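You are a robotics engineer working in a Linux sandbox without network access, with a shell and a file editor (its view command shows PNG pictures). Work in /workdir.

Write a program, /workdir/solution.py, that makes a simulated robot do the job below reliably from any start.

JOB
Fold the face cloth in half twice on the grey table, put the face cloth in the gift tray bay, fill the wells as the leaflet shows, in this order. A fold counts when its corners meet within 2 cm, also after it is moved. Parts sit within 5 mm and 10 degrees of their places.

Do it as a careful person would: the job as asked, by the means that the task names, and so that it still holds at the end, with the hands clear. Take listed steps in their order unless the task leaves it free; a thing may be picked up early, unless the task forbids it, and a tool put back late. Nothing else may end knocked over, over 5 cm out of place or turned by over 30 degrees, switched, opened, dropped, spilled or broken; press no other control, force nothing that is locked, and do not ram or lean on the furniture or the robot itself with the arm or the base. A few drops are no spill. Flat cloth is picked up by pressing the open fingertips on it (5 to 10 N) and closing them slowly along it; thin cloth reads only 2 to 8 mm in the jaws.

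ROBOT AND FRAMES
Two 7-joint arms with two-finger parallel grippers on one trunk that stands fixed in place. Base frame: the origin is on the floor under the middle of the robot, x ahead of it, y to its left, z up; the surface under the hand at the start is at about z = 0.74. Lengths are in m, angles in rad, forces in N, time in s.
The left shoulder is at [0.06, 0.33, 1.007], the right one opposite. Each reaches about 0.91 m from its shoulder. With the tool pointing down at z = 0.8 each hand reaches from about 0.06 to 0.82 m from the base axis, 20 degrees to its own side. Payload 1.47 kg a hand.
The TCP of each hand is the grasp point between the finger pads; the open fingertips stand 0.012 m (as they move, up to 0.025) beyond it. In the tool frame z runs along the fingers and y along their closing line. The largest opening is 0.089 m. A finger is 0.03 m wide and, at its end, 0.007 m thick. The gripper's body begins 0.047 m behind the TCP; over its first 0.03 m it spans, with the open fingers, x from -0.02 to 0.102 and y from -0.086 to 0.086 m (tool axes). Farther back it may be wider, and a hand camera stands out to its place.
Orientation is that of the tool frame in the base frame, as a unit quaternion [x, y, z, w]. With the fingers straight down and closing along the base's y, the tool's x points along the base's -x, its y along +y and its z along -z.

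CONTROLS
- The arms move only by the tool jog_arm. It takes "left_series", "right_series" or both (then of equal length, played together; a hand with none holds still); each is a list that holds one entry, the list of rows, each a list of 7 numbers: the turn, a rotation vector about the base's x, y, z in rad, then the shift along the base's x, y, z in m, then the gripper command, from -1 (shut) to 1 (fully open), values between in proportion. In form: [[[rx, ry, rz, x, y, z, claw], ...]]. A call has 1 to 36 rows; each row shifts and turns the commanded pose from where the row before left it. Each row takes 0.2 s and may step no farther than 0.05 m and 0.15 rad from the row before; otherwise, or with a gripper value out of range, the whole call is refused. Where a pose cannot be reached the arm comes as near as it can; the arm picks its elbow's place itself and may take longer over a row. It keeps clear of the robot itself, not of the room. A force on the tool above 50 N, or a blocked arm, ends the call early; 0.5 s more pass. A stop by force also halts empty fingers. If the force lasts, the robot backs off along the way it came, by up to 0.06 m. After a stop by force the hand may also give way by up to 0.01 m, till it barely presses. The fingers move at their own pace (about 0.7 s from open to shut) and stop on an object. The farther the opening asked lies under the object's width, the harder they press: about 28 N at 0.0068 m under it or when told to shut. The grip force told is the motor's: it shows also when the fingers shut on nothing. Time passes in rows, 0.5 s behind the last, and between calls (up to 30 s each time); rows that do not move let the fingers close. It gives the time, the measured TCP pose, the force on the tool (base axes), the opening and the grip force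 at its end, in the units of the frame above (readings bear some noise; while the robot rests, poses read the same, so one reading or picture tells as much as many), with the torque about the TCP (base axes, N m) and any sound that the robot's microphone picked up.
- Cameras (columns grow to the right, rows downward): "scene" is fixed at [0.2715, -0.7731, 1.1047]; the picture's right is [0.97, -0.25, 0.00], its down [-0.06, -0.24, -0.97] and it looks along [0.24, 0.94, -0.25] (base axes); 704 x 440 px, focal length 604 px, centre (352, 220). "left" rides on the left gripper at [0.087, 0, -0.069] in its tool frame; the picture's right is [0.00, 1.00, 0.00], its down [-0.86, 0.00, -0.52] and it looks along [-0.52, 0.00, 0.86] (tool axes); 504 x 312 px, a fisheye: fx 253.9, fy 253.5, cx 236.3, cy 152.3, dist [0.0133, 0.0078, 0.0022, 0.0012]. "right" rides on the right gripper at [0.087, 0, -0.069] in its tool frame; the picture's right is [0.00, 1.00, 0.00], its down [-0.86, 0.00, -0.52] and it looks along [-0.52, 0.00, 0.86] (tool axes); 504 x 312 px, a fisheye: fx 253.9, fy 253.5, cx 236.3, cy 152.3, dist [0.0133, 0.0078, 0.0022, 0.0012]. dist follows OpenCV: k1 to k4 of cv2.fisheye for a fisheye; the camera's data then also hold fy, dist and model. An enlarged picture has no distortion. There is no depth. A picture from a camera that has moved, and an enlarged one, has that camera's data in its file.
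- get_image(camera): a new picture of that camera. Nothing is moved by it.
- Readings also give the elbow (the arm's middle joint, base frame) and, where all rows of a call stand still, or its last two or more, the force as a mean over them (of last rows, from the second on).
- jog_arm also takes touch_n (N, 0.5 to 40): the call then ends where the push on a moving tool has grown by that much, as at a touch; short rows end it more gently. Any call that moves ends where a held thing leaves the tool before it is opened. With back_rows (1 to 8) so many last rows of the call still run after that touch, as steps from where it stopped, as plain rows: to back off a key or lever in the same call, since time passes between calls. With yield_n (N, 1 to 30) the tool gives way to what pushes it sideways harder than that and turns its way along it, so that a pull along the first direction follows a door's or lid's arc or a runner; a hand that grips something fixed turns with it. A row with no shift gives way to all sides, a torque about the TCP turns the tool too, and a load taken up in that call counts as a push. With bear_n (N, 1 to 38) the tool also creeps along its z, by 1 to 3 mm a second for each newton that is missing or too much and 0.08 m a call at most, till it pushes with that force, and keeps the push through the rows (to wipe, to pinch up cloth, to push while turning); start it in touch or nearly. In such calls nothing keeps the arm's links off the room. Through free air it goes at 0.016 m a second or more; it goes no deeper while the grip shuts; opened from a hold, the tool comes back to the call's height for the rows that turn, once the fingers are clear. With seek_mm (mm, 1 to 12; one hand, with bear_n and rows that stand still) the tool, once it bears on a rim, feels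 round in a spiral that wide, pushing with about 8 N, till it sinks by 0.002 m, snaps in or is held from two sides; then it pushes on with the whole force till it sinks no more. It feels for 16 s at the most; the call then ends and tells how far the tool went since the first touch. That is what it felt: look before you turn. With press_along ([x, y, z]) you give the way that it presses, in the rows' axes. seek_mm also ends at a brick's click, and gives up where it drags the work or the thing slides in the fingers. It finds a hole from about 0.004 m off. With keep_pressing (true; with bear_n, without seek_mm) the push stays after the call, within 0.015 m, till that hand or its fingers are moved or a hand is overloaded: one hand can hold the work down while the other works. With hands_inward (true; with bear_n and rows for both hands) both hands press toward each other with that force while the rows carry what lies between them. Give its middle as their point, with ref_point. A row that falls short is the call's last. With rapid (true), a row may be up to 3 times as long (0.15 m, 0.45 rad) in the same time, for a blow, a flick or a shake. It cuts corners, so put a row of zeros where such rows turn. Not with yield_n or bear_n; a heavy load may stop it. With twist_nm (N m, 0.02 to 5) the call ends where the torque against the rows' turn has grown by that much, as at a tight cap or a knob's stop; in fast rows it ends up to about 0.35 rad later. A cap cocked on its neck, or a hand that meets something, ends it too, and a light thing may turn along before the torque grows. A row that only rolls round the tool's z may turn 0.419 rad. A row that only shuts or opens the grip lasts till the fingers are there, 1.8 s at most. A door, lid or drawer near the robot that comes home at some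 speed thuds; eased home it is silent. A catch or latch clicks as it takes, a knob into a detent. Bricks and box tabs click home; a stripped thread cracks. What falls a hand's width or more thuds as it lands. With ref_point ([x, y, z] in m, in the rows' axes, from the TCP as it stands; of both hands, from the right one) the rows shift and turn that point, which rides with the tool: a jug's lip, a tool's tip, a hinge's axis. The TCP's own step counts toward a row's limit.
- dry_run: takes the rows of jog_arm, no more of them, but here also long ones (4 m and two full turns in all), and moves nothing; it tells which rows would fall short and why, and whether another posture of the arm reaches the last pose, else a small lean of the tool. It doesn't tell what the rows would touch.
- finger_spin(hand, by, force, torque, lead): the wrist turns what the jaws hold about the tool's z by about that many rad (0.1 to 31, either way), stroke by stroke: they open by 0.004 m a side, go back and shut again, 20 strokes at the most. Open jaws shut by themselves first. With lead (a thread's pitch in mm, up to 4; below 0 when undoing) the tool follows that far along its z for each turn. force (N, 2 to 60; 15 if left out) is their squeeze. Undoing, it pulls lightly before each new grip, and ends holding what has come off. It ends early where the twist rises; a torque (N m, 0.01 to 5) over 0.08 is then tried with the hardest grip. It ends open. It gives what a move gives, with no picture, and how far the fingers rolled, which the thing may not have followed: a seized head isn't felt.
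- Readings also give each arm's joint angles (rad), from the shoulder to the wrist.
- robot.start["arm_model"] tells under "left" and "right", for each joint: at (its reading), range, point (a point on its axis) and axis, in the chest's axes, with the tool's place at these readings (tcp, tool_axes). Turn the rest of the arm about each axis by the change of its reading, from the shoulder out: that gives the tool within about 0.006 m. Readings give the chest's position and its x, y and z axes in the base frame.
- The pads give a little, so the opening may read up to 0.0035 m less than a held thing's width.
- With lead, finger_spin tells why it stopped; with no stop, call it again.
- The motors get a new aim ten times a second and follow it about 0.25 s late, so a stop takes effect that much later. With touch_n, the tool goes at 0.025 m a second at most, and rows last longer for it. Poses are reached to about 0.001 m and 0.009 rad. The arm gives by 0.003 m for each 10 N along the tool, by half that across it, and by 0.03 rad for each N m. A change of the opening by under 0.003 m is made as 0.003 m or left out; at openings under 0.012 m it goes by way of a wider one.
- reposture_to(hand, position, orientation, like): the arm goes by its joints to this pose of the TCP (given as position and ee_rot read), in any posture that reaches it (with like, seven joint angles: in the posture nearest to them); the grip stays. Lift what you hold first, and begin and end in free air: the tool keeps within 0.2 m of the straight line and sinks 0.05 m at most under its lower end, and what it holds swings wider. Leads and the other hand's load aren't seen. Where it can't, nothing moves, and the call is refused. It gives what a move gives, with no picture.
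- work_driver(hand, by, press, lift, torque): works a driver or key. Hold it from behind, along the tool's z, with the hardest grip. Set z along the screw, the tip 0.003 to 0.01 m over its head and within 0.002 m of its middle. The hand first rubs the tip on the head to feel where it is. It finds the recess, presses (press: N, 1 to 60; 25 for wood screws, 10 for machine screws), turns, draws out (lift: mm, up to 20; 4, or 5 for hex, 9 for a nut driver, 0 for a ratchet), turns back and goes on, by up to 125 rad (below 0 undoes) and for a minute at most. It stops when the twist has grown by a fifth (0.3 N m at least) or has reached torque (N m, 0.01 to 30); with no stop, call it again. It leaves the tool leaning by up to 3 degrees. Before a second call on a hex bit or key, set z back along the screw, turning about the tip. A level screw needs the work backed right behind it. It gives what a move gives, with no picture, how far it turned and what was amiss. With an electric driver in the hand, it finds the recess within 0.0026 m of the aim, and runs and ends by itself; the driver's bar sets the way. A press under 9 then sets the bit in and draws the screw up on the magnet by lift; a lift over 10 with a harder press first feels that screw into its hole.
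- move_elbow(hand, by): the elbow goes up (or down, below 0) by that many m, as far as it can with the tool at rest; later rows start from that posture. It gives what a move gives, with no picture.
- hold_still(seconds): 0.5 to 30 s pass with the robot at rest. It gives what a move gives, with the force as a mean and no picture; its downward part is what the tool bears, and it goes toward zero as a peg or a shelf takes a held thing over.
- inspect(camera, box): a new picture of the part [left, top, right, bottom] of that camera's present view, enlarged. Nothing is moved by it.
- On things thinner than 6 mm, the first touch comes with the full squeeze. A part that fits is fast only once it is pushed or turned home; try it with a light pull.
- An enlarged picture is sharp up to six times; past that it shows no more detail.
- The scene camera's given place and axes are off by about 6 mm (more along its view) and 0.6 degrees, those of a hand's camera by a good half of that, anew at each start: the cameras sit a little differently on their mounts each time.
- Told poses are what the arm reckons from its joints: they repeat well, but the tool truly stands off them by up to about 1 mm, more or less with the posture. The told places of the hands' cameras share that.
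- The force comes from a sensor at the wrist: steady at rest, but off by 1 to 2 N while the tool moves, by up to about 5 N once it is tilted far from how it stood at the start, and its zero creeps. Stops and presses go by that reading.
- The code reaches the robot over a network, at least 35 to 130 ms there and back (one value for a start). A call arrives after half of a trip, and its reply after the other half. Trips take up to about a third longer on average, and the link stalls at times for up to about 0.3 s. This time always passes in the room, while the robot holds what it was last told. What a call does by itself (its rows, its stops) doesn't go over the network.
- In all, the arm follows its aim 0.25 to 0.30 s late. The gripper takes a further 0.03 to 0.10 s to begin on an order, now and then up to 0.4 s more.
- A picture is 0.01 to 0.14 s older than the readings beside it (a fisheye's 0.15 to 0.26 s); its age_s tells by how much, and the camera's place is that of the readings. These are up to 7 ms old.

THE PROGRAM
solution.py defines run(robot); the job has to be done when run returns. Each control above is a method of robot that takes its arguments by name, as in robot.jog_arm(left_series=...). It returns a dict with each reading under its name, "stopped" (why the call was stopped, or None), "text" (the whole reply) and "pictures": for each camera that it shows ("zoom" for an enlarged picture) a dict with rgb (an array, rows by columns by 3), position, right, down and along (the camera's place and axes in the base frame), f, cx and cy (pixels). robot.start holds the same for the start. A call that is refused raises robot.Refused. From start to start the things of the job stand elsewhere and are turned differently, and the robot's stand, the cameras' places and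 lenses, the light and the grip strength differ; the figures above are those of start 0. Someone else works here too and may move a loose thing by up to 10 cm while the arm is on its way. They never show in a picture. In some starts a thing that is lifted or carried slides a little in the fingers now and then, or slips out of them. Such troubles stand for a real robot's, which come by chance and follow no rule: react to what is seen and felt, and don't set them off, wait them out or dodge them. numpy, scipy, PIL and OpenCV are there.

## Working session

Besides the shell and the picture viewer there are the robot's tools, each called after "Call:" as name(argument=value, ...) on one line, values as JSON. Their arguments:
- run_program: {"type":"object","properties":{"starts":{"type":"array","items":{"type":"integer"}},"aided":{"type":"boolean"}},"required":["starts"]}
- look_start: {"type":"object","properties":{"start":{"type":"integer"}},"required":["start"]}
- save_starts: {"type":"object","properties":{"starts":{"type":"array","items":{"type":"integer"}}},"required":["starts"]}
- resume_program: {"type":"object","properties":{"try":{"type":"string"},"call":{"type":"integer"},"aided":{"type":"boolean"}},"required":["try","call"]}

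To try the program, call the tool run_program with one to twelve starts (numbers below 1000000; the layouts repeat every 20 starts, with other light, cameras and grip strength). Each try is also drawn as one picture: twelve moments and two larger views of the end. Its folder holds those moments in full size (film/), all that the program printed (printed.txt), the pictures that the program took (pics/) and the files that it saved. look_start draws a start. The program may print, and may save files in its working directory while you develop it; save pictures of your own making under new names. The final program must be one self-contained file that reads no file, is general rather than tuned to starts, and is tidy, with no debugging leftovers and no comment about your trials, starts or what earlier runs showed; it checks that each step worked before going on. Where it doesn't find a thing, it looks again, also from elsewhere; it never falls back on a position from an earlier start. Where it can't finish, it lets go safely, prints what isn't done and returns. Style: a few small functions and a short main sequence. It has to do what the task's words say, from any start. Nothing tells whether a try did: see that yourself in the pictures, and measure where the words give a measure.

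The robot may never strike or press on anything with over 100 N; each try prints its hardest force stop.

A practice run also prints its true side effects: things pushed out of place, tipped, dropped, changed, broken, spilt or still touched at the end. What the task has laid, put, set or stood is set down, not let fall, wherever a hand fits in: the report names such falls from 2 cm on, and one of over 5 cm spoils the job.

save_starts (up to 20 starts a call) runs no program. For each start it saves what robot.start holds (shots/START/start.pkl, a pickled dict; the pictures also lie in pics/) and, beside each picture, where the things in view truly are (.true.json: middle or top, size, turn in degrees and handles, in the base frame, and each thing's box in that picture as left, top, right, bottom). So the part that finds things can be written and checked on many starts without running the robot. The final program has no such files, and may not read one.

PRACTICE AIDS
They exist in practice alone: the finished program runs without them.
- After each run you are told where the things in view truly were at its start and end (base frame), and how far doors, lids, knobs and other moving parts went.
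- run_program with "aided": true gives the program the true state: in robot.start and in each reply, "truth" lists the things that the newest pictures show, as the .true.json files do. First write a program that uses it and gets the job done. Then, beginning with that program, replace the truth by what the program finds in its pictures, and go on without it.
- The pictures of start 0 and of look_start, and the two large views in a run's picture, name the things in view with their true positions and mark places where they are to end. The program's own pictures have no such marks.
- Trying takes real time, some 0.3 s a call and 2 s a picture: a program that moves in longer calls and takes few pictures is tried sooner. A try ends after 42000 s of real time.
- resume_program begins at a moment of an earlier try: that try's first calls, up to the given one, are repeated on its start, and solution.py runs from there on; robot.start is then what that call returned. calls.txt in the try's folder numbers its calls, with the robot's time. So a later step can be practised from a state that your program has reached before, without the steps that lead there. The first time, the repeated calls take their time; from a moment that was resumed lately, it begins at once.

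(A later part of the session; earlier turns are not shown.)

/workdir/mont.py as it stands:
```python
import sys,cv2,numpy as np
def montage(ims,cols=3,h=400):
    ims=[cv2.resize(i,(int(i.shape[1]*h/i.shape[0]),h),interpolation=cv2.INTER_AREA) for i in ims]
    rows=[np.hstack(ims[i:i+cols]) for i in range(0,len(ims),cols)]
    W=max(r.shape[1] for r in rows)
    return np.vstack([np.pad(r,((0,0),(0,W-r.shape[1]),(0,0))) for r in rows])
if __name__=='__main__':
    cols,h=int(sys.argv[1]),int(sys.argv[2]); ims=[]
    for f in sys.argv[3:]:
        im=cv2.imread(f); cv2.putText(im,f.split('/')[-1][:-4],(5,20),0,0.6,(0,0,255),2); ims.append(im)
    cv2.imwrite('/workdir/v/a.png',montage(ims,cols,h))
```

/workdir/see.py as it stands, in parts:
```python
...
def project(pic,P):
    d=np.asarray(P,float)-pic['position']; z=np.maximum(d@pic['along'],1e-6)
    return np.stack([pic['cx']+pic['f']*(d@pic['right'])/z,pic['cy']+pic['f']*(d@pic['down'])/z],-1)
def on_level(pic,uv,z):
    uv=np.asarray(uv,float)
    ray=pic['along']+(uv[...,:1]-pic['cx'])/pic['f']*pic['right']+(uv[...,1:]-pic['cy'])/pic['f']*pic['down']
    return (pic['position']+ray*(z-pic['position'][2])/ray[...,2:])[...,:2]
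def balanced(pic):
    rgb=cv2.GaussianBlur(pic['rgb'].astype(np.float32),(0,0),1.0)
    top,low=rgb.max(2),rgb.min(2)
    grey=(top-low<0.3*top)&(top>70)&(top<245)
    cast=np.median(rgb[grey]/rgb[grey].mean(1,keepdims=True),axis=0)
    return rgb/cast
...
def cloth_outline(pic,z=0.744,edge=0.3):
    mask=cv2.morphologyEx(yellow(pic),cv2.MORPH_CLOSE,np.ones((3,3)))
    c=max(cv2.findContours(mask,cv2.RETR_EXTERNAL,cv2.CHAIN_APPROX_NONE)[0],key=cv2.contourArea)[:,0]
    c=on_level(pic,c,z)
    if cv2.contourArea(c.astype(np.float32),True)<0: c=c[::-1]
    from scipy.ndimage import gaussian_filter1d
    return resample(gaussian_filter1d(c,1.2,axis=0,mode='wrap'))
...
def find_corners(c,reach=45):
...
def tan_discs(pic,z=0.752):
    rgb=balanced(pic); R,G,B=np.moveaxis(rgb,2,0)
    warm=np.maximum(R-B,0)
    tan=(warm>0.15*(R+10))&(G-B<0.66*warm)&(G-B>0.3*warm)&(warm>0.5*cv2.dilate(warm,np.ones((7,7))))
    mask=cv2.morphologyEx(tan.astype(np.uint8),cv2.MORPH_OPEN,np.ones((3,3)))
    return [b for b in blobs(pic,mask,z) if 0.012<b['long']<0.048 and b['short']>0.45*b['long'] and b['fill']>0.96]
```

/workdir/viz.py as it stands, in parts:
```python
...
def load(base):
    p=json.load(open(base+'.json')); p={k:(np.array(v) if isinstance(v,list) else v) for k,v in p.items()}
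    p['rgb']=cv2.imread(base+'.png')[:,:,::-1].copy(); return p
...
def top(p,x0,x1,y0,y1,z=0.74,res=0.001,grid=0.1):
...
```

View /workdir/v/a.png

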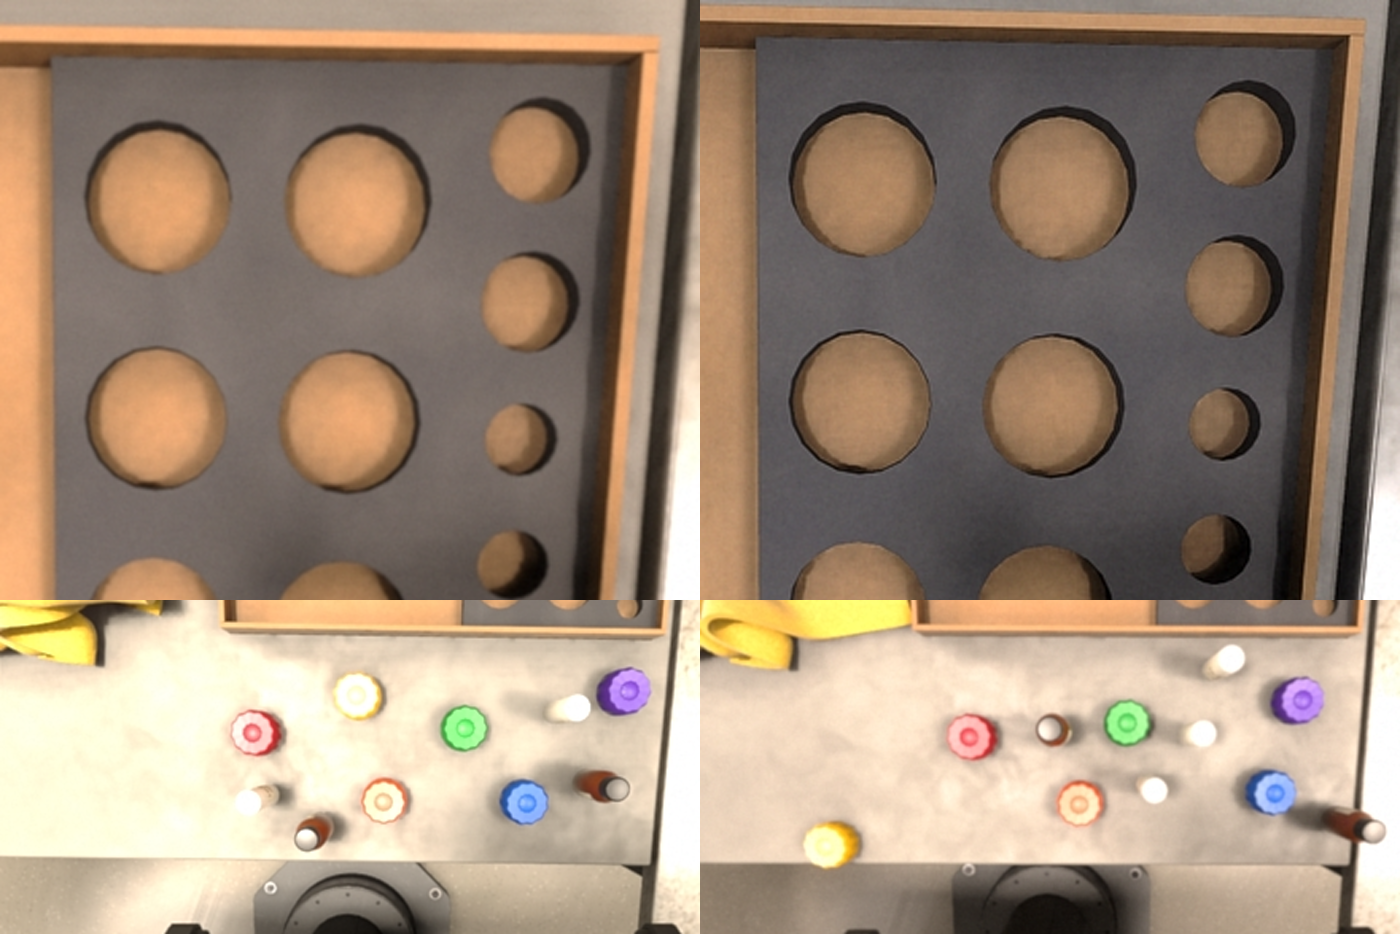

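```bash
cd /workdir; cat >> see.py <<'E'
def sample(img,uv):
    uv=np.asarray(uv,np.float32); return cv2.remap(img,uv[...,0],uv[...,1],cv2.INTER_LINEAR)
def rim(pic,rgb,at,r,z=0.756):
    """middle and radius of a well's rim: where the foam's even grey ends, seen from outside"""
    turns=np.linspace(0,2*np.pi,48,endpoint=False); rays=np.stack([np.cos(turns),np.sin(turns)],1)
    radii=np.arange(r+0.0045,r-0.006,-0.00025)
    for _ in range(3):
        xy=at+rays[:,None]*radii[:,None]; uv=project(pic,np.dstack([xy,np.full(xy.shape[:2],z)]))
        if uv.min()<0 or (uv.max((0,1))>np.array(rgb.shape[1::-1])-1).any(): return None
        c=np.log(sample(rgb,uv)+6); foam=np.median(c[:,:5],axis=(0,1))
        c=c-c[:,:5].mean(1,keepdims=True)
        off=np.maximum(-c.mean(2)/0.3,(c[...,0]-c[...,2])/0.25)
        k=(off>1).argmax(1); ok=k>4
        if ok.sum()<36: return None
        A=np.c_[rays,np.ones(48)]; keep=ok
        for _ in range(3):
            x=np.linalg.lstsq(A[keep],radii[k][keep],rcond=None)[0]; e=np.abs(A@x-radii[k]); keep=ok&(e<max(0.0006,2.5*np.median(e[ok])))
        at=at+x[:2]
    return at,x[2],np.median(e)
E
cat > t3.py <<'E'
import pickle,glob
from see import *
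from scipy.optimize import least_squares
from scipy.spatial.transform import Rotation as Rot
np.set_printoptions(suppress=True,linewidth=150,precision=1)
W=np.array([[x,y] for y in(-43.8,-97.8) for x in(-59,0,59)]+[[x,-146] for x in(-74,-38.5,-3.5,33.5,73)])/1000
RAD=[0.0205]*6+[0.0105]*3+[0.014]*2
def moved(pic,d):
    A=np.array([pic['right'],pic['down'],pic['along']]).T; B=A@Rot.from_rotvec(d[3:]).as_matrix()
    return dict(pic,position=pic['position']+A@d[:3],right=B[:,0],down=B[:,1],along=B[:,2])
out={};P=[]
for d in sorted(glob.glob('runs/013*')):
    obs=[]
    for v in 'r_wells r0 r1 r2 l0 l1 l2'.split():
        p,T,_=pickle.load(open(d+f'/view_{v}.pkl','rb'))
        if v=='r_wells': O=np.array({t['name']:t for t in T}['gift tray']['centre'][:2])
        rgb=balanced(p); B=tan_discs(p); k=[];uv=[];rr=[]
        for i,w in enumerate(W+O):
            b=min(B,key=lambda b:np.linalg.norm(b['at']-w))
            if np.linalg.norm(b['at']-w)<0.014:
                r=rim(p,rgb,on_level(p,b['uv'],0.75),RAD[i])
                if r and r[2]<0.0005: k.append(i); uv.append(project(p,[*r[0],0.756])); rr.append(r[1])
        if v=='r_wells' and len(k)==11: rad=rr
        obs.append((v[0]=='l',p,k,np.array(uv).reshape(-1,2)))
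    def res(x):
        X=np.c_[x[13:].reshape(11,2),np.full(11,x[12])]
        return np.concatenate([((project(moved(p,x[6*l:6*l+6]),X[k])-uv)/0.4).ravel() for l,p,k,uv in obs]+[x[:12]/np.tile([.003]*3+[.005]*3,2)])
    s=least_squares(res,np.r_[np.zeros(12),0.756,(W+O).ravel()],loss='soft_l1',x_scale=0.001); x=s.x
    X=(x[13:].reshape(11,2)-O)*1000; P.append(X-X[:6].mean(0)); out[d]=x
    p,T,_=pickle.load(open(d+'/view_l_cloth.pkl','rb')); c3=np.array([t for t in T if t['name']=='face cloth'][0]['own_corners'])[:,:2]
    e=[]
    for q in(p,moved(p,x[6:12])):
        K=find_corners(cloth_outline(q)); e.append([min((k['at']-c for k in K),key=np.linalg.norm)*1000 for c in c3[2:]])
    print(d[14:],[len(o[2]) for o in obs],'rms %.2f'%(np.std(s.fun[:-12])*0.4),'z %.1f'%(x[12]*1000),X[:6].mean(0),x[:6]*1000,x[6:12]*1000,np.ravel(e[1]))
print(np.mean(P,0).T,np.std(P,0).max(),np.array(rad)*2000); pickle.dump(out,open('calib013.pkl','wb'))
E
python3 t3.py
```

```text
10 [11, 11, 7, 7, 11, 2, 7] rms 0.27 z 754.9 [  0.8 -73.4] [ 1.7 -1.5 -1.1 -5.9  2.6  3.9] [-2.5  3.7  1.3 -1.9  5.3 -1.5] [-1.5 -7.   1.3 -0.1]
11 [11, 8, 7, 8, 11, 2, 7] rms 0.19 z 756.1 [ -0.2 -72.3] [ 1.8  1.1 -8.6 -1.9  0.2  2.6] [-0.9  1.8  0.5 -0.9  0.5  1.5] [ 0.  -5.3  1.  -1.4]
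13 [11, 9, 7, 8, 7, 2, 7] rms 0.20 z 753.2 [  1.6 -70.7] [ 1.5  1.  -6.1  3.6  4.  -7.4] [ -1.    4.3  -2.5  -5.2   0.2 -14.7] [ 2.  -3.9  0.7  2.4]
14 [11, 8, 6, 7, 11, 2, 7] rms 0.21 z 757.2 [  1.4 -72.7] [-4.1 -0.9 -7.4 -5.1  0.9  0.6] [  0.7  -1.1  -4.3   1.6   4.7 -12.1] [ 14.2 -25.7   1.1  -0.2]
17 [11, 11, 7, 7, 9, 2, 7] rms 0.16 z 756.9 [  1.1 -71.7] [0.6 1.7 0.1 2.5 6.2 5.6] [-2.4  0.7 -4.  -2.  -2.1 -3. ] [-0.3 -6.1  1.2  1.3]
19 [11, 11, 7, 7, 11, 3, 7] rms 0.19 z 756.5 [ -0.6 -71.2] [ 1.5  1.8 -3.2  2.7  2.9  9.4] [ 0.6  2.9 -6.6  1.9  1.7 -2.6] [-1.2 -0.8  2.6  3.9]
2 [11, 11, 8, 7, 10, 2, 7] rms 0.16 z 755.2 [ -0.6 -71.2] [-1.3 -1.6  4.2 -3.8  1.2 -6.1] [-3.8 -2.   2.1  0.9 -0.4  1.1] [-0.2 -2.9  1.7  1.2]
3 [11, 10, 7, 8, 10, 2, 7] rms 0.21 z 758.8 [  0.7 -70.7] [  1.4  -2.1 -10.3   1.9   2.8  -4. ] [  2.6  -1.3  -2.2  -6.7   0.1 -12.8] [ 0.7 -5.8  0.3  1.1]
4 [10, 9, 6, 7, 8, 4, 7] rms 0.16 z 755.6 [ -1.7 -71.7] [-1.3  1.4  2.1  6.1 -1.8  5.6] [ 2.3 -3.6  3.2  4.  -9.8 -5.6] [-0.4 -3.2  0.   0. ]
5 [10, 8, 6, 7, 10, 2, 7] rms 0.16 z 755.8 [  0.5 -71.8] [-3.3  4.  -1.3 -4.9  1.2  0.3] [-0.9 -1.8 -2.1 -1.3  0.2 -8.5] [ 0.1 -5.1  1.8  2.1]
8 [11, 9, 7, 8, 10, 2, 7] rms 0.24 z 753.0 [  0.5 -75. ] [-0.2 -0.  -1.9  5.3  4.9  3.5] [-1.1  4.1  1.5 10.4 -1.7 10.4] [-2.6 -2.4  0.6 -0.8]
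[[-60.2  -0.1  60.2 -60.1  -0.1  60.2 -75.9 -39.9  -3.9  34.1  74.2]
 [ 27.5  27.6  27.5 -27.5 -27.6 -27.6 -76.8 -76.8 -76.8 -76.6 -76.6]] 0.5287435713201226 [39.3 38.9 39.1 39.5 39.1 39.  19.9 20.  19.6 26.2 26.4]
```

```bash
cd /workdir
cat > t5.py <<'E'
import pickle,cv2,numpy as np,sys
from viz import top,project
from mont import montage
ims=[]
for s in sys.argv[1:]:
    for v in('r_survey','r0','r1','r2','l0','l1'):
        p,T,_=pickle.load(open(f'runs/013_start{s}/view_{v}.pkl','rb'))
        if v=='r_survey': O=np.array([t for t in T if t['name']=='grey table'][0]['top'])
        ims.append(top(p,O[0]-0.40,O[0]-0.15,O[1]-0.52,O[1]-0.02,z=0.775,res=0.0011,grid=0))
cv2.imwrite('v/a.png',montage(ims,3,ims[0].shape[0]))
E
python3 t5.py 14 4; python3 - <<'E'
import pickle,glob,numpy as np
for d in sorted(glob.glob('/workdir/runs/013*')):
    print(d[-7:],[int(np.percentile(pickle.load(open(d+f'/view_{v}.pkl','rb'))[0]['rgb'].mean(2),80)) for v in 'r0 r1 r2 l0 l1 l2'.split()],end='; ')
E
```

```text
start10 [152, 170, 168, 169, 163, 178]; start11 [180, 179, 189, 189, 164, 181]; start13 [197, 178, 206, 182, 178, 186]; start14 [200, 179, 235, 214, 182, 222]; start17 [158, 168, 167, 162, 150, 172]; start19 [143, 149, 148, 191, 173, 186]; _start2 [167, 146, 178, 180, 156, 167]; _start3 [151, 159, 168, 200, 166, 191]; _start4 [226, 206, 214, 213, 187, 223]; _start5 [174, 181, 160, 159, 158, 163]; _start8 [182, 163, 175, 204, 185, 213]; 
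```

View /workdir/v/a.png

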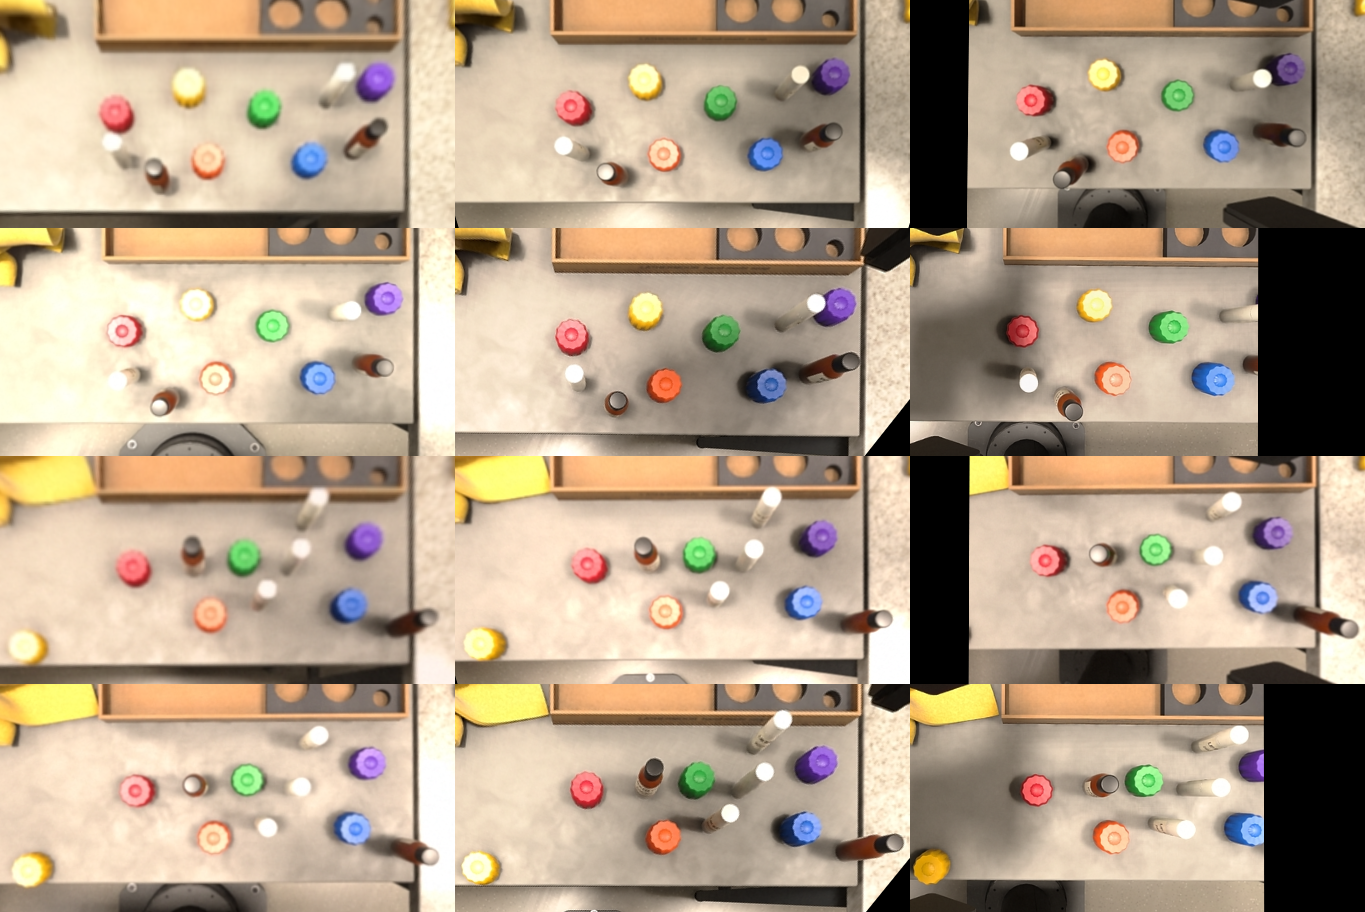

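```bash
cd /workdir; cat >> see.py <<'E'
MM=0.001
def grid(low,high):
    return np.stack(np.meshgrid(np.arange(low[0],high[0],MM),np.arange(low[1],high[1],MM),indexing='ij'),-1)
def colours(pic,xy,z):
    uv=project(pic,np.dstack([xy,np.full(xy.shape[:2],z)])).astype(np.float32)
    return cv2.remap(pic['even'],uv[...,0],uv[...,1],cv2.INTER_LINEAR,borderValue=(np.nan,)*3)
def roundness(pics,xy,z,radius,width=1.0):
    n=int(radius/MM)+4; k=np.mgrid[-n:n+1,-n:n+1]; k=k[0]+1j*k[1]
    ring=np.exp(-0.5*((abs(k)-radius/MM)/width)**2); ring=ring/ring.sum()*np.exp(2j*np.angle(k))
    edges=[]
    for pic in pics:
        gx,gy=np.gradient(colours(pic,xy,z),axis=(0,1)); g=((gx+1j*gy)**2).sum(2)
        edges.append(g/(abs(g)+60))
    seen=np.isfinite(edges); e=np.nansum(edges,0)/np.maximum(seen.sum(0),min(2,len(pics)))
    return cv2.filter2D(e.real,-1,ring.real)+cv2.filter2D(e.imag,-1,ring.imag)
def peaks(score,xy,least,apart=21):
    top=(score>=cv2.dilate(score,np.ones((apart,apart))))&(score>least)
    return sorted(zip(score[top],xy[top]),key=lambda p:-p[0])
E
cat > t6.py <<'E'
import pickle,glob,sys
from see import *
from scipy.spatial.transform import Rotation as Rot
np.set_printoptions(suppress=True,linewidth=170,precision=2)
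def moved(pic,d):
    A=np.array([pic['right'],pic['down'],pic['along']]).T; B=A@Rot.from_rotvec(d[3:]).as_matrix()
    return dict(pic,position=pic['position']+A@d[:3],right=B[:,0],down=B[:,1],along=B[:,2])
cal=pickle.load(open('calib013.pkl','rb'))
def loadv(d,vs):
    P=[];TT={}
    for v in vs:
        p,T,_=pickle.load(open(d+f'/view_{v}.pkl','rb')); l=v[0]=='l'; p=moved(p,cal[d][6*l:6*l+6]); p['even']=balanced(p).astype(np.float32); P.append(p)
        for t in T: TT[(t['name'],tuple(np.round(t.get('centre',t.get('top')),2)))]=t
    return P,list(TT.values())
if __name__=='__main__':
  for d in sorted(cal):
    P,T=loadv(d,sys.argv[1].split(','))
    O=np.array([t for t in T if t['name']=='grey table'][0]['top'][:2]); xy=grid(O+[-0.42,-0.53],O+[-0.15,0.1]); s=d[14:]
    for name,z,r,w in(('guest soap',0.765,0.0182,1.3),('vial',0.808,0.0095,1),('balm',0.804,0.009,1)):
        S=roundness(P,xy,z,r,w); pk=peaks(S,xy,0.1); tr=np.array([t['centre'][:2] for t in T if name in t['name']])
        tall=np.array([t['centre'][:2] for t in T if (name in t['name'] if 'soap' in name else 'vial' in t['name'] or 'balm' in t['name'])])
        good=[(v,np.linalg.norm(tr-p,axis=1).min()*1000) for v,p in pk if np.linalg.norm(tr-p,axis=1).min()<0.006]
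        bad=[v for v,p in pk if np.linalg.norm(tall-p,axis=1).min()>0.006]
        s+=f" | {name[-4:]} {len(good)}/{len(tr)} min {min(g[0] for g in good):.2f} err {max(g[1] for g in good):.1f} false {bad[0]:.2f}"
    print(s)
E
python3 t6.py r0,r1,r2; python3 t6.py r0,r1,r2,l0,l1,l2
```

```text
10 | soap 6/6 min 0.55 err 2.2 false 0.40 | vial 2/2 min 0.64 err 2.2 false 0.37 | balm 3/3 min 0.58 err 2.8 false 0.39
11 | soap 6/6 min 0.67 err 2.0 false 0.44 | vial 2/2 min 0.45 err 1.4 false 0.42 | balm 3/3 min 0.92 err 1.0 false 0.41
13 | soap 6/6 min 0.59 err 3.2 false 0.39 | vial 2/2 min 0.54 err 2.0 false 0.42 | balm 3/3 min 0.79 err 2.0 false 0.43
14 | soap 6/6 min 0.58 err 2.2 false 0.42 | vial 2/2 min 0.57 err 3.0 false 0.43 | balm 2/2 min 0.73 err 2.2 false 0.41
17 | soap 6/6 min 0.56 err 1.4 false 0.41 | vial 2/2 min 0.64 err 2.8 false 0.47 | balm 3/3 min 0.83 err 1.4 false 0.43
19 | soap 6/6 min 0.60 err 2.8 false 0.30 | vial 2/2 min 0.48 err 2.8 false 0.46 | balm 3/3 min 0.77 err 4.1 false 0.41
2 | soap 6/6 min 0.56 err 2.8 false 0.29 | vial 2/2 min 0.53 err 1.0 false 0.42 | balm 3/3 min 0.90 err 1.0 false 0.42
3 | soap 6/6 min 0.61 err 2.2 false 0.35 | vial 2/2 min 0.52 err 2.2 false 0.42 | balm 3/3 min 0.83 err 3.6 false 0.40
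4 | soap 6/6 min 0.62 err 3.0 false 0.41 | vial 2/2 min 0.65 err 1.0 false 0.46 | balm 3/3 min 0.81 err 1.0 false 0.43
5 | soap 6/6 min 0.52 err 2.0 false 0.30 | vial 2/2 min 0.50 err 1.0 false 0.47 | balm 3/3 min 0.88 err 1.4 false 0.44
8 | soap 6/6 min 0.55 err 3.2 false 0.40 | vial 2/2 min 0.62 err 4.1 false 0.50 | balm 3/3 min 0.87 err 1.4 false 0.52
10 | soap 6/6 min 0.58 err 1.4 false 0.33 | vial 2/2 min 0.58 err 1.0 false 0.30 | balm 3/3 min 0.56 err 1.4 false 0.34
11 | soap 6/6 min 0.64 err 3.2 false 0.29 | vial 2/2 min 0.46 err 1.0 false 0.34 | balm 3/3 min 0.90 err 1.4 false 0.37
13 | soap 6/6 min 0.55 err 3.6 false 0.40 | vial 2/2 min 0.55 err 1.4 false 0.31 | balm 3/3 min 0.75 err 2.2 false 0.34
14 | soap 6/6 min 0.61 err 1.4 false 0.38 | vial 2/2 min 0.56 err 3.0 false 0.36 | balm 2/2 min 0.68 err 2.2 false 0.39
17 | soap 6/6 min 0.57 err 1.4 false 0.31 | vial 2/2 min 0.52 err 2.2 false 0.30 | balm 3/3 min 0.81 err 1.0 false 0.32
19 | soap 6/6 min 0.62 err 3.6 false 0.36 | vial 2/2 min 0.53 err 2.0 false 0.29 | balm 3/3 min 0.78 err 4.5 false 0.34
2 | soap 6/6 min 0.57 err 2.2 false 0.34 | vial 2/2 min 0.50 err 1.4 false 0.28 | balm 3/3 min 0.88 err 1.4 false 0.33
3 | soap 6/6 min 0.61 err 2.2 false 0.36 | vial 2/2 min 0.46 err 2.0 false 0.33 | balm 3/3 min 0.70 err 2.2 false 0.35
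4 | soap 6/6 min 0.63 err 4.1 false 0.34 | vial 2/2 min 0.67 err 1.0 false 0.29 | balm 3/3 min 0.79 err 1.0 false 0.35
5 | soap 6/6 min 0.53 err 1.4 false 0.32 | vial 2/2 min 0.50 err 1.0 false 0.27 | balm 3/3 min 0.89 err 1.0 false 0.31
8 | soap 6/6 min 0.53 err 3.0 false 0.39 | vial 2/2 min 0.57 err 4.0 false 0.27 | balm 3/3 min 0.78 err 1.4 false 0.30/workdir/see.py:97: RuntimeWarning: invalid value encountered in divide
  edges.append(g/(abs(g)+60))
/workdir/see.py:97: RuntimeWarning: invalid value encountered in divide
  edges.append(g/(abs(g)+60))
```

```bash
cd /workdir; cat > t7.py <<'E'
from t6 import *
import warnings; warnings.simplefilter('ignore')
D=[loadv(d,['r0','r1','r2']) for d in sorted(cal)[:6]]
for name,zs,rs,w in(('guest soap',(0.759,0.762,0.765),(17,18,19),1.3),('vial',(0.804,0.806,0.808),(8,8.5,9,9.5,10),1),('balm',(0.802,0.804),(8.5,9,9.5),1)):
    for z in zs:
        print(name,z,[ '%.2f'%np.mean([roundness(P,grid(np.array(t['centre'][:2])-0.03,np.array(t['centre'][:2])+0.03),z,r/1000,w)[26:35,26:35].max() for P,T in D for t in T if name in t['name']]) for r in rs])
H={}
for d in sorted(cal):
    P,T=loadv(d,['r0','r1','r2'])
    for t in T:
        if 'guest' in t['name']:
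            a=np.linspace(0,6.28,40); xy=(np.array(t['centre'][:2])+0.016*np.c_[np.cos(a),np.sin(a)])[None]
            c=np.concatenate([colours(p,xy,0.758)[0] for p in P]); c=c[np.isfinite(c[:,0])]
            h=cv2.cvtColor(c[None]/255,cv2.COLOR_RGB2HSV)[0]; k=np.argsort(-h[:,1])[:len(h)//2]
            hh=(np.degrees(np.angle(np.exp(1j*np.radians(h[k,0])).mean()))+30)%360-30
            H.setdefault(t['name'][:6],[]).append((hh,np.median(h[k,1])))
for k,v in H.items(): print(k,np.min(v,0),np.max(v,0))
import json
for f in glob.glob('shots/14/pics/*.true.json'):
    T=json.load(open(f)); T=T if isinstance(T,list) else T.get('things',T)
    print([(t['centre'],t.get('foot_top_z'),t.get('top_z')) for t in T if 'balm' in t['name'] or 'face' in t['name']])
E
python3 t7.py; python3 mont.py 2 440 shots/14/pics/*scene.png shots/14/pics/*left.png
```

```text
guest soap 0.759 ['0.75', '0.73', '0.70']
guest soap 0.762 ['0.76', '0.73', '0.69']
guest soap 0.765 ['0.76', '0.72', '0.69']
vial 0.804 ['0.62', '0.62', '0.61', '0.57', '0.53']
vial 0.806 ['0.64', '0.64', '0.62', '0.59', '0.53']
vial 0.808 ['0.65', '0.65', '0.63', '0.59', '0.53']
balm 0.802 ['0.81', '0.82', '0.81']
balm 0.804 ['0.83', '0.85', '0.83']
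yellow [44.49  0.42] [55.63  0.87]
orange [13.41  0.42] [18.83  0.85]
red gu [-6.01  0.56] [-3.7   0.77]
purple [254.12   0.57] [259.39   0.68]
blue g [219.55   0.62] [222.88   0.74]
green  [128.1    0.44] [132.54   0.65]
[([0.553, 0.189, 0.772], None, 0.821), ([0.393, 0.009, 0.772], [0.74, 0.804], None), ([0.466, -0.233, 0.772], [0.74, 0.804], None)]
[([0.553, 0.189, 0.772], None, 0.821), ([0.393, 0.009, 0.772], [0.74, 0.804], None), ([0.466, -0.233, 0.772], [0.74, 0.804], None)]
[([0.553, 0.189, 0.772], None, 0.821), ([0.393, 0.009, 0.772], [0.74, 0.804], None), ([0.466, -0.233, 0.772], [0.74, 0.804], None)]
```

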